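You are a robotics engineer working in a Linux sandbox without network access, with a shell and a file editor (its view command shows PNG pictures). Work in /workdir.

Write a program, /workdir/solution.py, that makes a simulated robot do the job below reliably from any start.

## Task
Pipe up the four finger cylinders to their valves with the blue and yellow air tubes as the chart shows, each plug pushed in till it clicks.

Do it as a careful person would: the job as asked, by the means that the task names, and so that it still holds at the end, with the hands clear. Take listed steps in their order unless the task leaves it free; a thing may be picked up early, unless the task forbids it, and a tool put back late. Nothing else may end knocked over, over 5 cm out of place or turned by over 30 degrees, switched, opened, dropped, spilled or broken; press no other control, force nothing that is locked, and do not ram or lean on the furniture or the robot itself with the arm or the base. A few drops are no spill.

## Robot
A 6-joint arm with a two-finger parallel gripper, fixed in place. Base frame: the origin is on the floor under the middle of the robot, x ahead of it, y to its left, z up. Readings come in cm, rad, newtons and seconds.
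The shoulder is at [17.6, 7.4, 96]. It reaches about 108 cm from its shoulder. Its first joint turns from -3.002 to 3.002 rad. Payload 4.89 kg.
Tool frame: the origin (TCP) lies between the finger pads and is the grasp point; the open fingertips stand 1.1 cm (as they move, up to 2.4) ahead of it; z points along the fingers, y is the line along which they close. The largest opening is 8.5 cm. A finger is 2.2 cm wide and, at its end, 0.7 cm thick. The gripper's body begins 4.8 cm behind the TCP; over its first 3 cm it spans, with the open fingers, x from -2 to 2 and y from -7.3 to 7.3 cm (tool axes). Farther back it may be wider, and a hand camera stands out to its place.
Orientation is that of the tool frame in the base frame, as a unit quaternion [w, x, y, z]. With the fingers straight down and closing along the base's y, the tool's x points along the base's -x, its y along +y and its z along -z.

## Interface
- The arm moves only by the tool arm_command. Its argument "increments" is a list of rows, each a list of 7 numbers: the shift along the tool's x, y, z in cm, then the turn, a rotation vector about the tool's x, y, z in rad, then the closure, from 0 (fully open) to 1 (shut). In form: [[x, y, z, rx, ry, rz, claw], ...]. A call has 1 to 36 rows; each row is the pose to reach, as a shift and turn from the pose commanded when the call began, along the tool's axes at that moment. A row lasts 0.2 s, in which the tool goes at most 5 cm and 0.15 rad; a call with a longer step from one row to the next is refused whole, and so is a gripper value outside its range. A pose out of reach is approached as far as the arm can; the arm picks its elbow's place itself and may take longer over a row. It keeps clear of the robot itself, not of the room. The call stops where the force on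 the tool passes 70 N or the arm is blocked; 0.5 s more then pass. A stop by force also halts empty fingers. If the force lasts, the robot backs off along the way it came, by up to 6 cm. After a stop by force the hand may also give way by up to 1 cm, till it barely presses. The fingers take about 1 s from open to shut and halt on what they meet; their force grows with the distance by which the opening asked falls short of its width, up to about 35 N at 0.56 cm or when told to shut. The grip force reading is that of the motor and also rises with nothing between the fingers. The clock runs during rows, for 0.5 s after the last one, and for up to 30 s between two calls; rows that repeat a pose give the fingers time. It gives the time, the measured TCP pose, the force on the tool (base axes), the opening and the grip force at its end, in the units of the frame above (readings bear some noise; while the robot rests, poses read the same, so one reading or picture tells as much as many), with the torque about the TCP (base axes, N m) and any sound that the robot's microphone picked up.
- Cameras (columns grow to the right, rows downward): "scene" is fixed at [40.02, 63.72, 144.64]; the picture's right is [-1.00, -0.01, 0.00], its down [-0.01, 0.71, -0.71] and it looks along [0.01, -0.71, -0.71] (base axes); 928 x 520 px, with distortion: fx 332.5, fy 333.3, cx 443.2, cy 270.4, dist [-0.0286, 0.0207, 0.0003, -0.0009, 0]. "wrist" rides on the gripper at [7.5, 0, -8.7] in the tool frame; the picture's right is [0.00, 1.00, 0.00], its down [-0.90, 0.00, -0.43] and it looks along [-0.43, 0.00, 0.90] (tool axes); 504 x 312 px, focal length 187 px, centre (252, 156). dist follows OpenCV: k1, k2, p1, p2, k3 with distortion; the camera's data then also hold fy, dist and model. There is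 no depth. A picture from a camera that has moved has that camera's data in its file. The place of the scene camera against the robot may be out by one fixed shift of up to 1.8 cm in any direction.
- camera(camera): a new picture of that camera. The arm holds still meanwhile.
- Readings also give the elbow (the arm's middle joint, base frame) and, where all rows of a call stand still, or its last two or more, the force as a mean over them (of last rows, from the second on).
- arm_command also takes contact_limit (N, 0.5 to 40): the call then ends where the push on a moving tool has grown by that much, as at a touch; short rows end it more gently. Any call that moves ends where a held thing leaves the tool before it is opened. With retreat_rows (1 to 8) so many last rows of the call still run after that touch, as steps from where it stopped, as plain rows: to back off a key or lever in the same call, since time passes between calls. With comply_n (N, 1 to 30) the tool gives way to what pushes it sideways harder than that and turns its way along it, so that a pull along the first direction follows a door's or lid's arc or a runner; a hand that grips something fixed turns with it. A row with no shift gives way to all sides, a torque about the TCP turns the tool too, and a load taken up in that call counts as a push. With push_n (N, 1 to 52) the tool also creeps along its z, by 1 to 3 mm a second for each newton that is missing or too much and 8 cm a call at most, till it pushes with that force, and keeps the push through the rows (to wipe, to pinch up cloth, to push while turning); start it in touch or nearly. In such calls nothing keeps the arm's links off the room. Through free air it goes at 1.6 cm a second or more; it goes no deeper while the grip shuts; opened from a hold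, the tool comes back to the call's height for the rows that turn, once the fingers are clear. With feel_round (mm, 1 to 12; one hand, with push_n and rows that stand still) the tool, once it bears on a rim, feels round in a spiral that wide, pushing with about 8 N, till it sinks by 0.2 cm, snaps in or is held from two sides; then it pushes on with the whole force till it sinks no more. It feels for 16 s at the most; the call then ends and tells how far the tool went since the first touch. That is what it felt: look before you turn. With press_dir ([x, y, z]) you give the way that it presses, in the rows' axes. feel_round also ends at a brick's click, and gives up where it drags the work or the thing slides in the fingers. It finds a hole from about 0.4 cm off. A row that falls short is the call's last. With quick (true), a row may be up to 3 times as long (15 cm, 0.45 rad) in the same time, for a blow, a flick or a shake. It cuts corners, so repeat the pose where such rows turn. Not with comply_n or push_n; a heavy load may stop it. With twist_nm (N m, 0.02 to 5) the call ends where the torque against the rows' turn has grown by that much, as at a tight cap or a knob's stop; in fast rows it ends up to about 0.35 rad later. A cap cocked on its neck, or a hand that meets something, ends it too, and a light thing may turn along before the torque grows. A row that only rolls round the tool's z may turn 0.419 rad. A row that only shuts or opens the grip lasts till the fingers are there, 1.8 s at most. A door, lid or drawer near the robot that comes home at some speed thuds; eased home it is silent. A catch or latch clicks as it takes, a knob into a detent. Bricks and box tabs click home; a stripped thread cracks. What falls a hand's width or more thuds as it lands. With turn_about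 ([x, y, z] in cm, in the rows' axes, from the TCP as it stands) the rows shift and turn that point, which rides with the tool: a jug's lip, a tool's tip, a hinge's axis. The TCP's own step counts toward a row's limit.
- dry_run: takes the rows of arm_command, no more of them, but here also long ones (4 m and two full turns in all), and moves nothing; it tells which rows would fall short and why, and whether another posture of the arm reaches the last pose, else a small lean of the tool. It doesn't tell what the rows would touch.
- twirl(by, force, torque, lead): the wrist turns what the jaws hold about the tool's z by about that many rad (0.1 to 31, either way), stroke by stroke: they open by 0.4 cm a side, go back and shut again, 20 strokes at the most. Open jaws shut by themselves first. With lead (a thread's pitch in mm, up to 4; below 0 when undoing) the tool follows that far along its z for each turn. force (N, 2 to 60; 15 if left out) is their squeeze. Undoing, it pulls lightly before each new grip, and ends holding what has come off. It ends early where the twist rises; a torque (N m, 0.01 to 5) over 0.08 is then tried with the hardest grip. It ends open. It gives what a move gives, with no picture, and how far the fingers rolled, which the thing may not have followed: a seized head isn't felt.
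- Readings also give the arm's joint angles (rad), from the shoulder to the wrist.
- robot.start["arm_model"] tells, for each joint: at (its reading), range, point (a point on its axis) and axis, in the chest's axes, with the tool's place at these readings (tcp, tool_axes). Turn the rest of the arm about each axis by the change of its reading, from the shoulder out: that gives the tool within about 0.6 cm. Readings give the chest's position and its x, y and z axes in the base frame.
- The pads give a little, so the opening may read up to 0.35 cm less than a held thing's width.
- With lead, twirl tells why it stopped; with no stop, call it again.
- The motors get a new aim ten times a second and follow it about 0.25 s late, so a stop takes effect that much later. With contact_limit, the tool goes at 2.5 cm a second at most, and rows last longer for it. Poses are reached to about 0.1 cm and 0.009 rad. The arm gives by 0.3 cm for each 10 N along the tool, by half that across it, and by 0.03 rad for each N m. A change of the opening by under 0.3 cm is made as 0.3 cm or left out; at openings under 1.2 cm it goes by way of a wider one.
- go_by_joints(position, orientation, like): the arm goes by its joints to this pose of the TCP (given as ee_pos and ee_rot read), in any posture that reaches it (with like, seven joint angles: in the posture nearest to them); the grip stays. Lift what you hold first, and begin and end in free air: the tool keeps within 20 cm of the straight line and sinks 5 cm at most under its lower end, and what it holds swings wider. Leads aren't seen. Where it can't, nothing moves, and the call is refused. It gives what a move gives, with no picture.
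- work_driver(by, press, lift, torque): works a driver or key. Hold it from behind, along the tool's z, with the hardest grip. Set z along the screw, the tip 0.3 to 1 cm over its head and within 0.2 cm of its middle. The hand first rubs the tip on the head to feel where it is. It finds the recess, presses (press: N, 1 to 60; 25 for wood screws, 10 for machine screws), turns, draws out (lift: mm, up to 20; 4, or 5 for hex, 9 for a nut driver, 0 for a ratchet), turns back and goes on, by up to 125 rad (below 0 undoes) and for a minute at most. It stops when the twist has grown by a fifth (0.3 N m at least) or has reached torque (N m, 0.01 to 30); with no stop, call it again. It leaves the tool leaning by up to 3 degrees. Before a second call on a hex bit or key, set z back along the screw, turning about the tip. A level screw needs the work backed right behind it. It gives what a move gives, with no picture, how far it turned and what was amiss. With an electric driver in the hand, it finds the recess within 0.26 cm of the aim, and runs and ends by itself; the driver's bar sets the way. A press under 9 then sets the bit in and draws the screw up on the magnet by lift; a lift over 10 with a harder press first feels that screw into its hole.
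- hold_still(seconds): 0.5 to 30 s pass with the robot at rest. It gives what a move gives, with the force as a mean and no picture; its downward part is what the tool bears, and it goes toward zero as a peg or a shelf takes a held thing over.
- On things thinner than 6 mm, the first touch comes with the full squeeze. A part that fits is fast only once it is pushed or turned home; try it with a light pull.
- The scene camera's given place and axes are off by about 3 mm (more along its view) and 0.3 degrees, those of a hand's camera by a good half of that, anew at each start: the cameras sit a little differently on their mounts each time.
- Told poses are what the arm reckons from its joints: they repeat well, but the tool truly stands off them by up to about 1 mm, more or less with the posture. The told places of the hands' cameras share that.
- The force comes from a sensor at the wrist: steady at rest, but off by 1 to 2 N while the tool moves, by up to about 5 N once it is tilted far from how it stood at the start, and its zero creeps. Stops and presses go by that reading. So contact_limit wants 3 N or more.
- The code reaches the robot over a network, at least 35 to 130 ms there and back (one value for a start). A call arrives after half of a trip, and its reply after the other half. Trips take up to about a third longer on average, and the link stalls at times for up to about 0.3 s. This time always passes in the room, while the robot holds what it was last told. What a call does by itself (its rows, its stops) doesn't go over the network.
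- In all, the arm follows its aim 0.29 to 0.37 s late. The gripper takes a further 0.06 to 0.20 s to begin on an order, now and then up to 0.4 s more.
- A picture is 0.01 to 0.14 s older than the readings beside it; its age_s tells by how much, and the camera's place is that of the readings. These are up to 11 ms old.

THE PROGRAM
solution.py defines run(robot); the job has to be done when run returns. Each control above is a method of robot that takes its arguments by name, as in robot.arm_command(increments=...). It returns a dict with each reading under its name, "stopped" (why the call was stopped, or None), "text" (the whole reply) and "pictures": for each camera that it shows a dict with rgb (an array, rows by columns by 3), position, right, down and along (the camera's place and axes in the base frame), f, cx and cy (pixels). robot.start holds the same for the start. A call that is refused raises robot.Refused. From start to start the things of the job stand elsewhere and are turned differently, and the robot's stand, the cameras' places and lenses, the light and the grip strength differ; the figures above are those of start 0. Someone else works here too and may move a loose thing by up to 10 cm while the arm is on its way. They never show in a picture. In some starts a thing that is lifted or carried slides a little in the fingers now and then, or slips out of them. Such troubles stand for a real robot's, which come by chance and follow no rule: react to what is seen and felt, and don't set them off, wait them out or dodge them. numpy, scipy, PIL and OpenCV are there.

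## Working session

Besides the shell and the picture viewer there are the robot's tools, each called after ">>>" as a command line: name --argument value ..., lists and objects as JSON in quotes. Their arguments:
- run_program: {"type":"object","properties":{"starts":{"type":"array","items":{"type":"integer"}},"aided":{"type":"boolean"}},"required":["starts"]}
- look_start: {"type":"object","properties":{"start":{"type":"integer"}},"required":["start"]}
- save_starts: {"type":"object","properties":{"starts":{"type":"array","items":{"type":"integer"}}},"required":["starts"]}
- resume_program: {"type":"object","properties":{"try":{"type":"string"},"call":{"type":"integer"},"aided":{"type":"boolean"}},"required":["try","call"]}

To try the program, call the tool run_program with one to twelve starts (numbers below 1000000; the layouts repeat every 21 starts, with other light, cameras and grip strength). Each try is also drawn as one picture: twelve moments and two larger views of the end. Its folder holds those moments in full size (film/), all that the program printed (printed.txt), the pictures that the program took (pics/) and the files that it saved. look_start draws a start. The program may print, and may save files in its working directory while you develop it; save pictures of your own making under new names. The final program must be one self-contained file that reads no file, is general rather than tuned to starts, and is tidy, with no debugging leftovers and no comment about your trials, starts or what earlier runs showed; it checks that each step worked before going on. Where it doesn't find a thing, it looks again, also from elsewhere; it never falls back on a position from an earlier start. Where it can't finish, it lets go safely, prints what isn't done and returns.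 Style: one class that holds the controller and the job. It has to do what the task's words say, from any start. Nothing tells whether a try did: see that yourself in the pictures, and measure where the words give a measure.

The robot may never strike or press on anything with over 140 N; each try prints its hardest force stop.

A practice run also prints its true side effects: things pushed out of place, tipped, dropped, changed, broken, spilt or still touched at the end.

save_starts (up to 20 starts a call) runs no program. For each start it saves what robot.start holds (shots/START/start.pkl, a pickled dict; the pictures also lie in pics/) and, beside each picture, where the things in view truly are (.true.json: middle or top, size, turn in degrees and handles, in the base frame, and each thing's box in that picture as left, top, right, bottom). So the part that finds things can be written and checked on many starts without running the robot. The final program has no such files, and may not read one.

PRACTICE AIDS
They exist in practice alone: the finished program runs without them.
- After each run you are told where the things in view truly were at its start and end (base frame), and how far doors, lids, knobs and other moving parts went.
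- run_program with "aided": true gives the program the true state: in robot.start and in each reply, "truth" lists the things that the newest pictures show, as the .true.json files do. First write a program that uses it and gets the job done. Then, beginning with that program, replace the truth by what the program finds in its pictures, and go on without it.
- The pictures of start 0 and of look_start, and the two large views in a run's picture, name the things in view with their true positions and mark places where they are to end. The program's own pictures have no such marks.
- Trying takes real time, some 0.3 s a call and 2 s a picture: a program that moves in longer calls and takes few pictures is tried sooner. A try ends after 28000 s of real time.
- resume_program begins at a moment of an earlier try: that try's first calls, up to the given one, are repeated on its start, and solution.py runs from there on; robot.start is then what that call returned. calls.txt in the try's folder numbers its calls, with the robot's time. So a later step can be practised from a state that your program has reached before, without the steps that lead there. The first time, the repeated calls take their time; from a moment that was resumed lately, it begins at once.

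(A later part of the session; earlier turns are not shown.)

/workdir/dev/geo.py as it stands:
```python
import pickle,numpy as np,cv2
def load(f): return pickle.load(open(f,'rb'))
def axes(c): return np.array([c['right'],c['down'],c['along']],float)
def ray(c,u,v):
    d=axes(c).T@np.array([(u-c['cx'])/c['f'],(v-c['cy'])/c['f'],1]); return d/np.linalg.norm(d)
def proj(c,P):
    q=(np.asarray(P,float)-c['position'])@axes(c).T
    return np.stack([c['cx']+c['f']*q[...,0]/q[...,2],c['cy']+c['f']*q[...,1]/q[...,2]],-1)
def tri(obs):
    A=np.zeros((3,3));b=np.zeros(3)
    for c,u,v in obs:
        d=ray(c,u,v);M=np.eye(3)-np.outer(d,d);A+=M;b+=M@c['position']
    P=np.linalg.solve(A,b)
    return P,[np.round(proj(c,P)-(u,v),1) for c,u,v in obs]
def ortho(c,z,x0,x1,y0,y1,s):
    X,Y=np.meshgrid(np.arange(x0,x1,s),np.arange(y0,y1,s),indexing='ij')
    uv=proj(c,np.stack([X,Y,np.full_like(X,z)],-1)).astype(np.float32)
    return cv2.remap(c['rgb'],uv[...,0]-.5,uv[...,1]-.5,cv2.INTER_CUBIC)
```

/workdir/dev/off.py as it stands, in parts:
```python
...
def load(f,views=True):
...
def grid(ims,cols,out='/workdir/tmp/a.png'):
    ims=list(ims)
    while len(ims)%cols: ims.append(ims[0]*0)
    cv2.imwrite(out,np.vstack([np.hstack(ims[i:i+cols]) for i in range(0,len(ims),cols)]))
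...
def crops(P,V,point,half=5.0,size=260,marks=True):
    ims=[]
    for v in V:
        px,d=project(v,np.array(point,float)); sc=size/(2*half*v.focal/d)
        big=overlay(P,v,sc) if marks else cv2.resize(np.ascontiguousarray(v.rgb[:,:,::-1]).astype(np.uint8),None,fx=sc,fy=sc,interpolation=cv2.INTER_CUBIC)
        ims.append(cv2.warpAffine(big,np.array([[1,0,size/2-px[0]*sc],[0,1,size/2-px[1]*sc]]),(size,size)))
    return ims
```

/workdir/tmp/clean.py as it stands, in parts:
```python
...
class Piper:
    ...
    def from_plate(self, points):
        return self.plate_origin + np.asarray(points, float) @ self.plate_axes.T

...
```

```bash
cd /workdir; sed -n '/^276 /,/^36[0-9] /p' runs/020_start114/log.txt | cut -c1-220; echo; grep -E "^(30[0-9]|31[0-9]|32[0-9]) " runs/020_start114/calls.txt | cut -c1-250; grep -E "^(31[0-9]|32[0-9]) " runs/019_start114/log.txt | cut -c1-200
```

```text
276 717s hoisted [-12.   27.    0.7] 1.4
276 717s SWEEP ('2', 'blue') [ 0.81 -0.27  3.12] [0.2  0.88 0.43] yaw 30 | 4 [-1.6  1.9] [2.1 1. ] | 4 [-2.3 -1. ] [ 1.5 -1.9] | 4 [ 2.7 -2.2] [-0.5 -1.4] | 1 
278 727s hold 1.4 err[ 0.07  0.04 -0.15] tilt 0/1
284 745s enter ('2', 'blue') yaw 30 True 0.87 f:0.87 [0.25 0.13]
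289 752s   ! snap None F [-4.9  1.9 21. ] [-13.1   2.4  10. ]
289 752s push True 0:0.94 0:0.96 3:1.35
293 759s rise
294 764s SEARCH (('2', 'blue'), ('A', 'blue')) filled 7
307 786s stock 6 4s 2b>7m49 7:b[-12.2  29.1   0.7]y81p-0f0.85>2bm49
311 797s refit b[-12.2  29.2   0.7]y80p-1 0.90 0.88 n2 t2.1 err[-0.07  0.05 -0.01] tilt 89/90
311 797s pick b[-12.2  29.2   0.7]y80p-0 slant 40 cost 1.21 z [ 0.14  0.75 -0.64] held [-0.21  0.    2.83]
314 814s refit b[-12.2  29.2   0.7]y81p-1 0.90 0.89 n3 t1.1 err[-0.07  0.06  0.01] tilt 89/90
319 820s hold 1.4 err[ 0.08  0.11 -0.04] tilt 90/90
319 820s SWEEP ('A', 'blue') [-0.04  0.13  3.15] [ 0.76 -0.35  0.54] yaw 300 | 4 [2.4 1.6] [ 1.  -1.4] | 4 [ 0.5 -2.6] [1.8 0.4] | 4 [-0.4  2.8] [-1.7 -0.2] | 4 [-2.3 -1.4] [-0.9  1.6]
320 829s   ! None stopped in row 13: the force on the tool changed by as much  F [-2.9 -1.7  0. ] [-0.6 17.6 13. ]
321 830s lay_down
323 837s laid x[-8.  28.   0.9]y80p-0
325 843s rise
326 851s SETBACK (('2', 'blue'), ('A', 'blue')) the hand met something on its way
326 851s SEARCH (('2', 'blue'), ('A', 'blue')) filled 7
338 868s stock 6 4s 2b>7m49 7:b[-8.4 27.1  0.7]y117p-0f0.86>2bm49
343 883s refit b[-8.5 27.2  0.8]y118p1 0.88 0.88 n2 t2.8 err[-0.05  0.16  0.  ] tilt 89/90
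343 883s pick b[-8.5 27.2  0.7]y118p0 slant 52 cost 1.67 z [-0.28  0.55 -0.79] held [0.17 0.   2.88]
345 886s refit b[-8.5 27.2  0.8]y118p-0 0.89 0.89 n3 t2.4 err[-0.05  0.16 -0.01] tilt 90/90
350 893s hold 1.52 err[ 0.01  0.09 -0.07] tilt 90/90
350 893s SWEEP ('A', 'blue') [0.18 0.12 3.17] [ 0.77 -0.34  0.54] yaw 300 | 4 [2.4 1.7] [ 1.  -1.4] | 4 [ 0.5 -2.5] [1.8 0.5] | 4 [-0.4  2.9] [-1.7 -0.1] | 4 [-2.2 -1.3] [-0.9  1.7]
351 900s   ! None stopped in row 12: the force on the tool changed by as much  F [-3.3 -2.6 -0.3] [-0.2 17.7 12.5]
352 901s lay_down
354 908s laid x[-7.9 28.   0.8]y80p-0
356 914s rise
357 922s SETBACK (('2', 'blue'), ('A', 'blue')) the hand met something on its way
357 922s SEARCH (('2', 'blue'), ('A', 'blue')) filled 7
370 942s stock 6 4s 2b>7m50 7:b[-8.7 27.1  0.7]y123p0f0.85>2bm50
370 942s fetch b[-8.7 27.1  0.7]y123p0
370 942s pinch [-9.7 21.4  2.8] cost 0.34 lying False lead 6 z [ 0.02  0.01 -1.  ]
377 962s pinched 0.28 [-9.61 21.42  4.25]
377 962s lay_down
379 971s laid x[-5.1 22.   0.8]y80p0
381 977s rise
382 984s SEARCH (('2', 'blue'), ('A', 'blue')) filled 7
394 998s stock 6 4s 2b>7m50 7:b[-6.1 25.4  0.7]y123p-0f0.84>2bm50
399 1013s refit b[-6.1 25.5  0.8]y124p1 0.89 0.88 n2 t3.5 err[-0.11  0.1   0.02] tilt 89/90
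399 1013s pick b[-6.1 25.5  0.7]y124p0 slant 58 cost 2.63 z [-0.29  0.44 -0.85] held [0.37 0.   2.85]
401 1017s refit b[-6.1 25.5  0.8]y124p1 0.88 0.87 n3 t3.1 err[-0.12  0.11  0.01] tilt 89/90
407 1024s hold 1.52 err[-0.08  0.15 -0.08] tilt 90/90
407 1024s SWEEP ('A', 'blue') [-0.07  0.14  3.18] [ 0.73 -0.39  0.56] yaw 300 | 4 [2.5 1.4] [ 0.9 -1.5] | 4 [-0.2  2.8] [-1.8 -0.1] | 4 [ 0.3 -2.7] [1.8 0.2] | 4 [-2.4 -1.2] [-0.8  1.7]
408 1030s   ! None stopped in row 12: the force on the tool changed by as much  F [-3.2 -2.8 -0.6] [ 0.3 17.3 12.3]
409 1031s lay_down
411 1038s laid x[-5.  28.   0.8]y80p0
413 1044s rise
414 1052s SETBACK (('2', 'blue'), ('A', 'blue')) the hand met something on its way
414 1052s SEARCH (('2', 'blue'), ('A', 'blue')) filled 7
426 1068s stock 6 5s 2b>7m48 7:b[-6.  26.6  0.7]y116p-0f0.85>2bm48 8:y[ -0.1 -26.7   0.7]y62p-0f0.75>9m11 9:y[  3.4 -28.4   0.7]y60p-0f0.71>8m11 10:b[  8.7 -23.9   0.7]y56p-0f0.86>11m1 11:b[ -9.9 -23.1   0.7]y90p-0f0.83>
431 1083s refit b[-6.  26.7  0.7]y117p1 0.88 0.87 n2 t3.7 err[-0.09  0.15  0.06] tilt 89/90
431 1083s pick b[-6.  26.7  0.7]y117p0 slant 58 cost 2.97 z [-0.24  0.47 -0.85] held [0.37 0.   2.85]
433 1087s refit b[-6.  26.7  0.7]y118p0 0.88 0.87 n3 t3.1 err[-0.09  0.15  0.03] tilt 90/90
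438 1094s hold 1.44 err[-0.11  0.15 -0.05] tilt 90/89
438 1094s SWEEP ('A', 'blue') [0.08 0.06 3.29] [ 0.77 -0.31  0.55] yaw 300 | 4 [2.3 1.7] [ 1.1 -1.4] | 4 [-0.5  2.8] [-1.7 -0.3] | 4 [ 0.6 -2.6] [1.8 0.5] | 4 [-2.2 -1.5] [-1.   1.6]
439 1100s   ! None stopped in row 12: the force on the tool changed by as much  F [-3.4 -3.2 -0.1] [ 0.2 17.7 12.4]
440 1101s lay_down
442 1108s laid x[-5.  28.   0.8]y80p0
444 1113s rise
445 1121s SETBACK (('2', 'blue'), ('A', 'blue')) the hand met something on its way
445 1121s SEARCH (('2', 'blue'), ('A', 'blue')) filled 7
457 1137s stock 6 4s 2b>7m47 7:b[-5.8 26.7  0.7]y117p-0f0.85>2bm47
457 1137s fetch b[-5.8 26.7  0.7]y117p-0
457 1137s pinch [-6.8 21.9  3.1] cost 0.49 lying False lead 6 z [ 0.3   0.28 -0.91]
465 1168s pinched 0.24 [-6.73 21.88  4.52]
465 1168s lay_down
467 1172s laid x[-5.  22.   0.6]y80p0
469 1178s rise
470 1185s SEARCH (('2', 'blue'), ('A', 'blue')) filled 7
483 1205s stock 6 3s 2b>7m45 7:b[-6.3 25.9  0.7]y124p-0f0.84>2bm45
488 1219s refit b[-6.3 26.   0.7]y125p2 0.88 0.88 n2 t3.5 err[-0.12  0.12  0.07] tilt 88/90
488 1219s pick b[-6.3 26.   0.7]y125p0 slant 58 cost 2.41 z [-0.3   0.44 -0.85] held [0.37 0.   2.85]
490 1223s refit b[-6.3 26.   0.7]y125p0 0.88 0.88 n3 t3.0 err[-0.12  0.13  0.04] tilt 90/90
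495 1229s hold 1.4 err[-0.1   0.12 -0.02] tilt 90/90
495 1229s SWEEP ('A', 'blue') [-0.14  0.15  3.19] [ 0.77 -0.35  0.54] yaw 300 | 4 [2.4 1.5] [ 1.  -1.5] | 4 [ 0.4 -2.6] [1.8 0.4] | 4 [-0.4  2.8] [-1.7 -0.2] | 4 [-2.3 -1.4] [-0.9  1.6]
496 1235s   ! None stopped in row 12: the force on the tool changed by as much  F [-3.3 -2.9 -0.3] [ 0.3 17.5 12.2]
497 1236s lay_down
499 1244s laid x[-8.  28.   0.9]y80p0
501 1250s rise
502 1259s SETBACK (('2', 'blue'), ('A', 'blue')) the hand met something on its way
502 1259s SEARCH (('2', 'blue'), ('A', 'blue')) filled 7
514 1275s stock 6 5s 2b>7m47 7:b[-8.8 26.9  0.7]y126p-0f0.86>2bm47
519 1289s refit b[-8.8 27.   0.7]y126p2 0.89 0.88 n2 t3.4 err[-0.13  0.16  0.05] tilt 88/90
519 1289s pick b[-8.8 27.   0.7]y126p0 slant 52 cost 2.18 z [-0.36  0.5  -0.79] held [0.25 0.   2.78]
521 1292s refit b[-8.8 27.   0.7]y126p0 0.88 0.86 n3 t3.3 err[-0.13  0.16  0.  ] tilt 90/90
526 1299s hold 1.4 err[-0.07  0.09  0.05] tilt 90/90
526 1299s SWEEP ('A', 'blue') [0.16 0.08 3.3 ] [ 0.82 -0.3   0.49] yaw 300 | 4 [2.2 1.8] [ 1.1 -1.3] | 4 [-0.6  2.8] [-1.7 -0.3] | 4 [ 0.7 -2.6] [1.8 0.6] | 4 [-2.2 -1.5] [-1.   1.6]
527 1306s   ! None stopped in row 12: the force on the tool changed by as much  F [-3.1 -3.3 -0.1] [-0.1 17.5 12.7]
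528 1307s lay_down
530 1316s laid x[-5.  31.   0.9]y80p0
532 1321s rise
533 1329s SETBACK (('2', 'blue'), ('A', 'blue')) the hand met something on its way
533 1329s SEARCH (('4', 'yellow'), ('C', 'yellow')) filled 7
545 1346s stock 6 6s 2b>-m0 7:y[  3.5 -28.4   0.7]y63p-0f0.81>9m37 8:y[-15.6 -25.9   0.7]y90p-0f0.81>11m37 9:y[ -0.1 -26.8   0.7]y67p0f0.81>7m37 10:b[ -6.4 -22.6   0.7]y89p-0f0.88>13m32 11:y[-19.8 -25.8   0.7]y91p-0f0.84
545 1346s fetch y[  3.5 -28.4   0.7]y63p-0 y[-15.6 -25.9   0.7]y90p-0 y[ -0.1 -26.8   0.7]y67p0 y[-19.8 -25.8   0.7]y91p-0
545 1346s pinch [-19.7 -34.4   2.7] cost 0.39 lying True lead 8 z [ 0.01 -0.   -1.  ]
549 1369s   ! None stopped in row 12: the force on the tool changed by as much  F [ 0.9 -0.4  0.6] [-19.7 -34.4   2.4]
552 1373s pinched 0.32 [-19.71 -34.41   3.78]
552 1373s hoist
555 1401s hoisted [-12.  -27.    0.7] 0.32
555 1401s lay_down
558 1415s laid x[-13.9 -34.    0.5]y-100p0
560 1421s rise
561 1428s SEARCH (('4', 'yellow'), ('C', 'yellow')) filled 7
573 1444s stock 6 7s 2b>15m31 7:y[ -0.1 -26.7   0.7]y66p-0f0.81>9m29 8:b[  8.6 -23.8   0.7]y62p-0f0.86>10m31 9:y[  3.5 -28.4   0.7]y63p-0f0.81>7m29 10:b[ 12.4 -25.8   0.7]y61p-0f0.86>8m31 11:b[-10.  -22.9   0.7]y91p-0f0.
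578 1462s refit y[ -0.1 -26.7   0.7]y66p-1 0.80 0.82 n2 t2.1 
578 1462s pick y[ -0.1 -26.7   0.7]y66p-0 slant 34 cost 1.25 z [ 0.34  0.76 -0.56] held [-0.37  0.    2.73]
581 1468s refit y[ -0.1 -26.7   0.7]y66p-0 0.80 0.80 n3 t1.1 
587 1476s hold 1.4 
587 1476s hoist
590 1500s hoisted [ -2.  -27.    0.7] 1.4
593 1510s hold 1.4 
596 1531s enter ('4', 'yellow') yaw 15 True 0.68 f:0.68 [0.07 0.09]
598 1534s   ! snap None F [ 0.8 -1.1 15.6] [ -9.3 -10.2  10.1]
598 1534s push True 0:1.18
601 1541s rise
602 1546s SEARCH (('4', 'yellow'), ('C', 'yellow')) filled 8
614 1560s stock 6 8s 2b>-m0 4y>10m41 8:y[-10.7 -40.2   0.7]y-69p0f0.82>9m44 9:y[ -6.4 -32.3   0.7]y7p0f0.80>8m44 10:y[ -4.1 -30.7   0.7]y-63p-0f0.81>4ym41 11:b[  8.7 -23.8   0.7]y61p-0f0.88>12m19 12:b[ 12.4 -25.8   0.7]y
621 1590s refit y[ -4.2 -30.7   0.7]y-62p-5 0.80 0.83 n2 t2.1 
621 1590s pick y[ -4.2 -30.7   0.7]y-62p-5 slant 46 cost 0.76 z [ 0.3  -0.56 -0.77] held [0.07 0.   2.78]
624 1596s refit y[ -4.2 -30.7   0.7]y-62p-5 0.79 0.77 n3 t1.0 
629 1602s hold 1.4 
631 1619s hold 1.4 
636 1632s enter ('C', 'yellow') yaw 105 True 0.66 f:0.66 [0.03 0.11]
638 1635s   ! snap None F [-0.4  2.3 16.3] [ 8.7 -6.1  9.8]
638 1635s push True 0:1.13
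641 1641s rise
642 1648s SEARCH (('4', 'blue'), ('C', 'blue')) filled 9
654 1665s stock 6 7s 2b>-m0 9:b[  8.6 -23.8   0.7]y62p-0f0.85>13m25 10:b[ -6.3 -22.6   0.7]y94p-0f0.88>11m25 11:b[-10.  -22.9   0.7]y92p-0f0.88>10m25 12:y[ -6.5 -32.3   0.7]y8p0f0.84>14m49 13:b[ 12.4 -25.7   0.7]y61p-0f0
659 1686s refit b[-10.  -22.8   0.7]y91p-0 0.90 0.88 n2 t2.2 err[-0.    0.05  0.02] tilt 90/90
659 1686s pick b[-10.  -22.8   0.7]y91p-0 slant 40 cost 1.10 z [-0.01  0.77 -0.64] held [-0.21  0.    2.83]
662 1692s refit b[-10.  -22.8   0.7]y91p-0 0.90 0.89 n3 t1.1 err[0.   0.05 0.02] tilt 90/90
667 1699s hold 1.4 err[0.01 0.07 0.02] tilt 90/90
667 1699s hoist
670 1725s hoisted [ -2.  -27.    0.7] 1.4
672 1734s hold 1.4 err[ 0.01  0.03 -0.02] tilt 0/0
676 1750s enter ('4', 'blue') yaw 30 True 0.93 f:0.93 [0.21 0.12]
681 1760s   ! snap None F [ 1.3  4.9 20. ] [-13.4 -10.6   9.7]
681 1760s push True 0:0.95 0:0.96 3:1.05 -7:1.40
685 1767s rise
686 1772s SEARCH (('4', 'blue'), ('C', 'blue')) filled 10
698 1789s stock 6 5s 2b>-m0 4b>10m33 10:b[ -1.5 -30.8   0.7]y-69p-0f0.89>4bm33 11:y[ -7.6 -36.1   0.7]y-8p-0f0.84>14m29 12:b[  8.7 -23.8   0.7]y63p0f0.86>13m56 13:b[ 12.4 -25.8   0.7]y63p0f0.86>12m56 14:y[-11.1 -39.3   0
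704 1807s refit b[ -1.5 -30.8   0.7]y-70p-1 0.89 0.88 n2 t2.1 err[ 0.   -0.13  0.01] tilt 89/90
704 1807s pick b[ -1.5 -30.8   0.7]y-70p-0 slant 58 cost 2.26 z [ 0.19 -0.5  -0.85] held [0.37 0.   2.85]
707 1813s refit b[ -1.5 -30.8   0.7]y-69p-1 0.87 0.84 n3 t1.1 err[ 0.01 -0.12  0.01] tilt 89/90
713 1820s hold 1.4 err[-0.   -0.04  0.03] tilt 90/90
715 1836s hold 1.4 err[ 0.01  0.03 -0.09] tilt 0/0
717 1839s enter ('C', 'blue') yaw 120 True 0.50 [0.08 0.05]
719 1842s   ! snap None F [4.1 2.9 8.5] [ 1.9 -6.1  9.5]
719 1842s push True 0:1.25
722 1847s rise
723 1855s SEARCH (('3', 'yellow'), ('D', 'yellow')) filled 11
735 1871s stock 6 6s 2b>-m0 11:b[  8.7 -23.8   0.7]y61p-0f0.87>12m55 12:b[ 12.4 -25.8   0.7]y60p-0f0.87>11m55 13:y[ -7.6 -36.1   0.7]y-7p0f0.81>14m42 14:y[-11.1 -39.3   0.7]y-61p-0f0.81>13m42 15:y[ 2.  -7.2  3.1]y-138p-5
741 1890s refit y[ -7.6 -36.1   0.6]y-8p0 0.80 0.80 n2 t2.2 
741 1890s pick y[ -7.6 -36.1   0.7]y-8p0 slant 46 cost 0.53 z [ 0.69 -0.09 -0.72] held [0.07 0.   2.78]
744 1898s refit y[ -7.6 -36.1   0.6]y-7p-0 0.81 0.83 n3 t1.3 
749 1904s hold 1.4 
749 1904s hoist
752 1930s hoisted [-10.  -27.    0.7] 1.4
752 1930s SWEEP ('3', 'yellow') [-0.09 -0.85  0.41] [0.95 0.07 0.32] yaw 0 | 4 [1.3 2.1] [ 1.7 -2.7] | 4 [-1.6  1.9] [-1.3 -3. ] | 4 [ 1.7 -3. ] [1.4 1.3] | 4 [-1.3 -3.3] [-1.6  1. ]
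755 1942s hold 1.4 
757 1947s   ! None stopped in row 10: the force on the tool changed by as much  F [3.5 4.5 4.4] [-7.8 -5.3 10.3]
763 1962s enter ('3', 'yellow') yaw 0 True 0.70 f:0.70 [0.23 0.07]
769 1972s   ! snap None F [ 3.7  1.1 21.4] [-9.6 -3.1  9.8]
769 1972s push True 0:0.74 0:0.75 3:0.80 -7:1.19
773 1978s rise
774 1984s SEARCH (('3', 'yellow'), ('D', 'yellow')) filled 12
787 2003s stock 6 5s 2b>-m0 3y>12m28 12:y[-14.2 -22.3   1. ]y-84p-22f0.82>3ym28 13:b[  8.7 -23.9   0.7]y61p-0f0.85>14m55 14:b[ 12.4 -25.8   0.7]y61p-0f0.86>13m55
793 2020s refit y[-14.2 -22.3   0.9]y-84p-25 0.79 0.77 n2 t2.9 
793 2020s pick y[-14.2 -22.3   1. ]y-84p-25 slant 40 cost 0.01 z [ 0.05 -0.42 -0.91] held [0.22 0.   2.47]
797 2035s refit y[-14.2 -22.3   0.9]y-85p-25 0.80 0.82 n3 t1.6 
802 2042s hold 1.48 
804 2055s hold 1.48 
807 2059s enter ('D', 'yellow') yaw 105 True 0.55 [0.02 0.02]
809 2062s   ! snap None F [ 1.2  3.5 12.8] [  8.4 -13.9   9.7]
809 2062s push True 0:1.24
812 2068s rise
813 2074s SEARCH (('3', 'blue'), ('D', 'blue')) filled 13
825 2090s stock 6 5s 2b>-m0 13:b[  8.7 -23.8   0.7]y61p-0f0.86>14m56 14:b[ 12.3 -25.8   0.7]y62p-0f0.82>13m56
833 2131s refit b[  8.7 -23.8   0.7]y62p-1 0.87 0.87 n2 t2.1 err[ 0.03  0.07 -0.  ] tilt 89/90
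833 2131s pick b[  8.7 -23.8   0.7]y62p-0 slant 40 cost 0.91 z [ 0.36  0.67 -0.64] held [-0.21  0.    2.83]
836 2136s refit b[  8.7 -23.7   0.7]y63p-0 0.88 0.90 n3 t1.0 err[0.04 0.11 0.03] tilt 90/90
842 2143s hold 1.4 err[ 0.06  0.07 -0.04] tilt 90/90
842 2143s hoist
845 2174s hoisted [-12.  -27.    0.7] 1.4
847 2184s hold 1.4 err[-0.    0.03 -0.01] tilt 0/0
849 2188s enter ('3', 'blue') yaw 0 True 0.45 [-0.01  0.02]
852 2192s   ! snap None F [ 0.3  2.  21.5] [-13.7  -3.2  10.1]
852 2192s push True 0:0.85 0:1.26
855 2200s rise
856 2209s SEARCH (('3', 'blue'), ('D', 'blue')) filled 14
868 2224s stock 6 7s 2b>-m0 3b>14m17 14:b[-12.2 -30.    0.7]y-91p-0f0.84>3bm17
872 2238s refit b[-12.2 -30.    0.7]y-91p-1 0.88 0.86 n2 t2.1 err[ 0.01 -0.06  0.01] tilt 89/90
872 2238s pick b[-12.2 -30.    0.7]y-91p-0 slant 46 cost 0.99 z [ 0.   -0.69 -0.72] held [-0.02  0.    2.88]
875 2251s refit b[-12.2 -30.1   0.7]y-90p-0 0.90 0.92 n3 t1.0 err[-0.   -0.13  0.03] tilt 90/90
881 2260s hold 1.4 err[ 0.06 -0.16 -0.01] tilt 90/90
883 2273s hold 1.4 err[-0.01 -0.   -0.11] tilt 0/0
888 2291s enter ('D', 'blue') yaw 90 True 1.01 f:1.01 [0.13 0.31]
891 2296s   ! snap None F [-1.3  2.5 15. ] [  0.8 -14.5   9.4]
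891 2296s push True 0:1.08 0:1.47
894 2303s rise
895 2308s SEARCH (('2', 'blue'), ('A', 'blue')) filled 15
909 2328s stock 6 10s 2b>15m42 4b>-m0 Cb>-m0 15:b[-5.4 25.9  0.7]y98p-0f0.91>2bm42
913 2359s refit b[-5.4 26.   0.7]y97p1 0.88 0.87 n2 t3.3 err[0.01 0.1  0.04] tilt 89/90
913 2359s pick b[-5.4 26.   0.7]y97p0 slant 64 cost 2.70 z [-0.05  0.44 -0.9 ] held [0.55 0.   2.76]
915 2363s refit b[-5.4 26.   0.7]y97p1 0.88 0.88 n3 t2.9 err[0.01 0.11 0.04] tilt 89/90
920 2370s hold 1.4 err[-0.01  0.1  -0.03] tilt 90/90
920 2370s SWEEP ('A', 'blue') [0.1  0.16 3.36] [ 0.81 -0.32  0.5 ] yaw 300 | 4 [2.3 1.8] [ 1.1 -1.3] | 4 [ 0.6 -2.5] [1.8 0.6] | 4 [-0.5  2.9] [-1.7 -0.2] | 4 [-2.2 -1.4] [-1.   1.7]
921 2376s   ! None stopped in row 12: the force on the tool changed by as much  F [-3.2 -2.3  0.8] [ 0.3 17.6 12.6]
922 2377s lay_down
924 2384s laid x[-8.  28.   0.8]y80p-0
926 2390s rise
927 2399s SETBACK (('2', 'blue'), ('A', 'blue')) the hand met something on its way
927 2399s SEARCH (('2', 'blue'), ('A', 'blue')) filled 15
939 2415s stock 6 5s 2b>15m49 4b>-m0 Cb>-m0 15:b[-8.7 27.3  0.7]y117p-0f0.85>2bm49
944 2430s refit b[-8.8 27.4  0.7]y118p1 0.88 0.87 n2 t3.1 err[-0.04  0.13  0.04] tilt 89/90
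944 2430s pick b[-8.8 27.4  0.7]y118p0 slant 52 cost 2.01 z [-0.28  0.55 -0.79] held [0.17 0.   2.88]
946 2434s refit b[-8.8 27.4  0.7]y118p1 0.88 0.87 n3 t2.9 err[-0.03  0.12  0.02] tilt 89/90
952 2442s hold 1.4 err[-0.02  0.14 -0.  ] tilt 90/89
952 2442s SWEEP ('A', 'blue') [0.1  0.1  3.39] [ 0.75 -0.33  0.57] yaw 300 | 4 [2.4 1.6] [ 1.  -1.4] | 4 [ 0.5 -2.6] [1.8 0.4] | 4 [-0.4  2.8] [-1.7 -0.2] | 4 [-2.3 -1.4] [-0.9  1.6]
953 2448s   ! None stopped in row 12: the force on the tool changed by as much  F [-3.4 -1.8 -1. ] [ 0.  17.5 13. ]
954 2450s lay_down
956 2457s laid x[-5.  28.   0.9]y80p-0
958 2463s rise
959 2471s SETBACK (('2', 'blue'), ('A', 'blue')) the hand met something on its way
959 2471s SEARCH (('2', 'blue'), ('A', 'blue')) filled 15
971 2486s stock 6 5s 2b>15m47 4b>-m0 Cb>-m0 15:b[-5.8 27.   0.7]y116p0f0.84>2bm47
971 2486s fetch b[-5.8 27.   0.7]y116p0
971 2486s pinch [-7.1 21.9  3.1] cost 0.42 lying False lead 8 z [-0.33 -0.36 -0.88]
978 2510s pinched 0.28 [-7.15 21.92  4.48]
978 2510s lay_down
980 2514s laid x[-8.1 22.   0.6]y80p-0
982 2520s rise
983 2528s SEARCH (('2', 'blue'), ('A', 'blue')) filled 15
996 2549s stock 6 5s 2b>15m47 15:b[-8.9 27.1  0.7]y135p-0f0.85>2bm47
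1001 2562s refit b[-9.  27.2  0.7]y136p2 0.88 0.88 n2 t3.5 err[-0.09  0.15  0.03] tilt 88/90
1001 2562s pick b[-9.  27.2  0.7]y136p0 slant 52 cost 0.92 z [-0.44  0.43 -0.79] held [0.25 0.   2.78]
1003 2566s refit b[-9.  27.2  0.7]y136p2 0.87 0.85 n3 t3.0 err[-0.1   0.16  0.01] tilt 88/90
1009 2573s hold 1.44 err[-0.14  0.12 -0.04] tilt 90/89
1009 2573s SWEEP ('A', 'blue') [0.08 0.02 3.39] [ 0.81 -0.3   0.51] yaw 300 | 4 [2.2 1.7] [ 1.1 -1.4] | 4 [-0.6  2.7] [-1.7 -0.4] | 4 [ 0.6 -2.6] [1.8 0.4] | 4 [-2.2 -1.6] [-1.   1.5]
1010 2580s   ! None stopped in row 12: the force on the tool changed by as much  F [-3.1 -2.1 -0.3] [-0.1 17.7 12.7]
1011 2581s lay_down
1013 2590s laid x[-11.   31.    0.9]y80p0
1015 2596s rise
1016 2605s SETBACK (('2', 'blue'), ('A', 'blue')) the hand met something on its way
1016 2605s SEARCH (('2', 'blue'), ('A', 'blue')) filled 15
1029 2627s stock 6 5s 2b>15m46 4b>-m0 Cb>-m0 15:b[-11.9  29.1   0.7]y130p-0f0.85>2bm46
1034 2641s refit b[-11.9  29.2   0.7]y130p3 0.88 0.87 n2 t3.3 err[-0.06  0.14  0.07] tilt 87/90
1034 2641s pick b[-11.9  29.2   0.7]y130p0 slant 46 cost 1.44 z [-0.44  0.54 -0.72] held [-0.02  0.    2.88]
1036 2645s refit b[-11.9  29.2   0.7]y130p1 0.87 0.85 n3 t3.1 err[-0.08  0.14  0.04] tilt 89/90
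1041 2651s hold 1.4 err[-0.03  0.12  0.03] tilt 90/90
1041 2651s SWEEP ('A', 'blue') [0.04 0.15 3.44] [ 0.77 -0.34  0.54] yaw 300 | 4 [2.4 1.6] [ 1.  -1.4] | 4 [ 0.5 -2.6] [1.8 0.4] | 4 [-0.4  2.8] [-1.7 -0.2] | 4 [-2.2 -1.4] [-0.9  1.7]
1042 2659s   ! None stopped in row 12: the force on the tool changed by as much  F [-3.7 -2.4 -0.6] [-0.1 17.5 13.1]
1043 2660s lay_down
1045 2668s laid x[-8.  28.   0.8]y80p0
1047 2674s rise
1048 2682s SETBACK (('2', 'blue'), ('A', 'blue')) the hand met something on its way
1048 2682s END filled 15 setbacks 10 real 2372s cpu 243s

300 772.1 s camera
301 774.5 s arm_command
302 774.5 s camera
303 777.3 s arm_command
304 777.4 s camera
305 782.6 s arm_command
306 785.5 s arm_command
307 785.5 s camera
308 794.3 s arm_command
309 794.4 s camera
310 796.9 s arm_command
311 797.0 s camera
312 803.7 s arm_command
313 813.9 s arm_command
314 813.9 s camera
315 815.4 s arm_command
316 817.3 s arm_command
317 818.8 s arm_command
318 820.2 s arm_command
319 820.3 s camera
320 828.7 s arm_command
321 830.0 s arm_command
322 835.6 s arm_command
323 837.3 s arm_command
324 838.8 s arm_command
325 843.1 s arm_command
326 850.6 s arm_command
327 853.6 s arm_command
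328 853.7 s camera
329 856.5 s arm_command
311 799s refit b[-11.6  30.1   0.6]y98p-1 0.90 0.89 n2 t2.1 err[-0.    0.08 -0.02] tilt 89/90
311 799s pick b[-11.6  30.1   0.7]y98p-0 slant 46 cost 1.21 z [-0.09  0.69 -0.72] held [-0.02  0.    2.88]
314 812s refit b[-11.6  30.1   0.6]y98p-1 0.90 0.90 n3 t1.0 err[-0.01  0.09 -0.02] tilt 89/90
319 819s hold 1.4 err[-0.05  0.04 -0.02] tilt 90/90
321 832s hold 1.4 err[-0.05  0.02 -0.09] tilt 0/1
324 844s enter ('A', 'blue') yaw 300 True 0.84 f:0.84 [ 0.18 -0.04]
```

```bash
cd /workdir; OMP_NUM_THREADS=1 python3 tmp/geo.py 020_start114:307:Ab 020_start107:311:Ab 020_start34:314:Ab 020_start114:276:2b 020_start107:271:2b 020_start20:320:Ab
```

```text
(no output)
```

View /workdir/tmp/a.png

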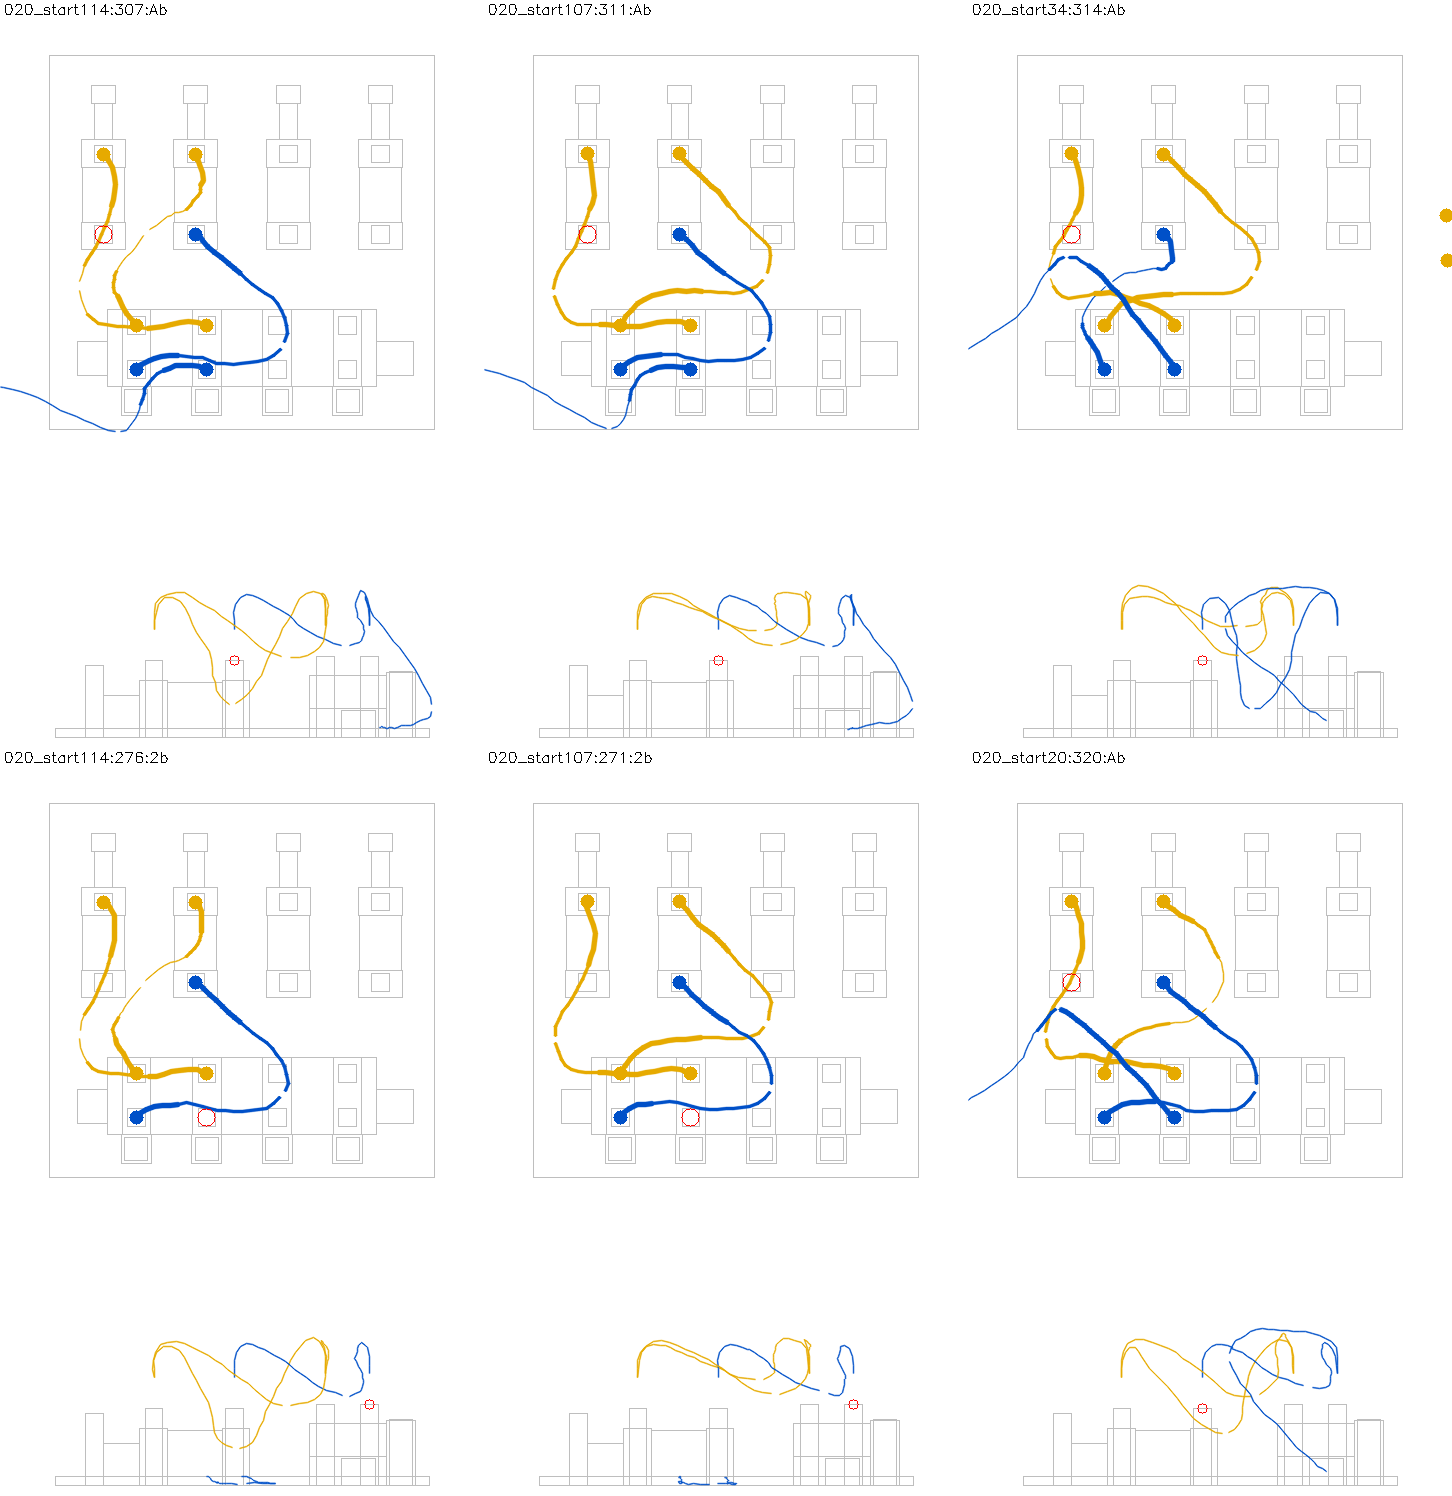

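```bash
cd /workdir; OMP_NUM_THREADS=1 python3 - <<'E'
import sys; sys.path.insert(0,'/workdir/dev')
from off import *
ims=[]
for f in ('runs/020_start114/d_0307_stock.pkl','runs/020_start114/d_0338_stock.pkl'):
    P,V,D=load(f); ims+=crops(P,V,P.from_plate([-13,8,4]),9,300,False)
grid(ims,6)
E
```

```text
(no output)
```

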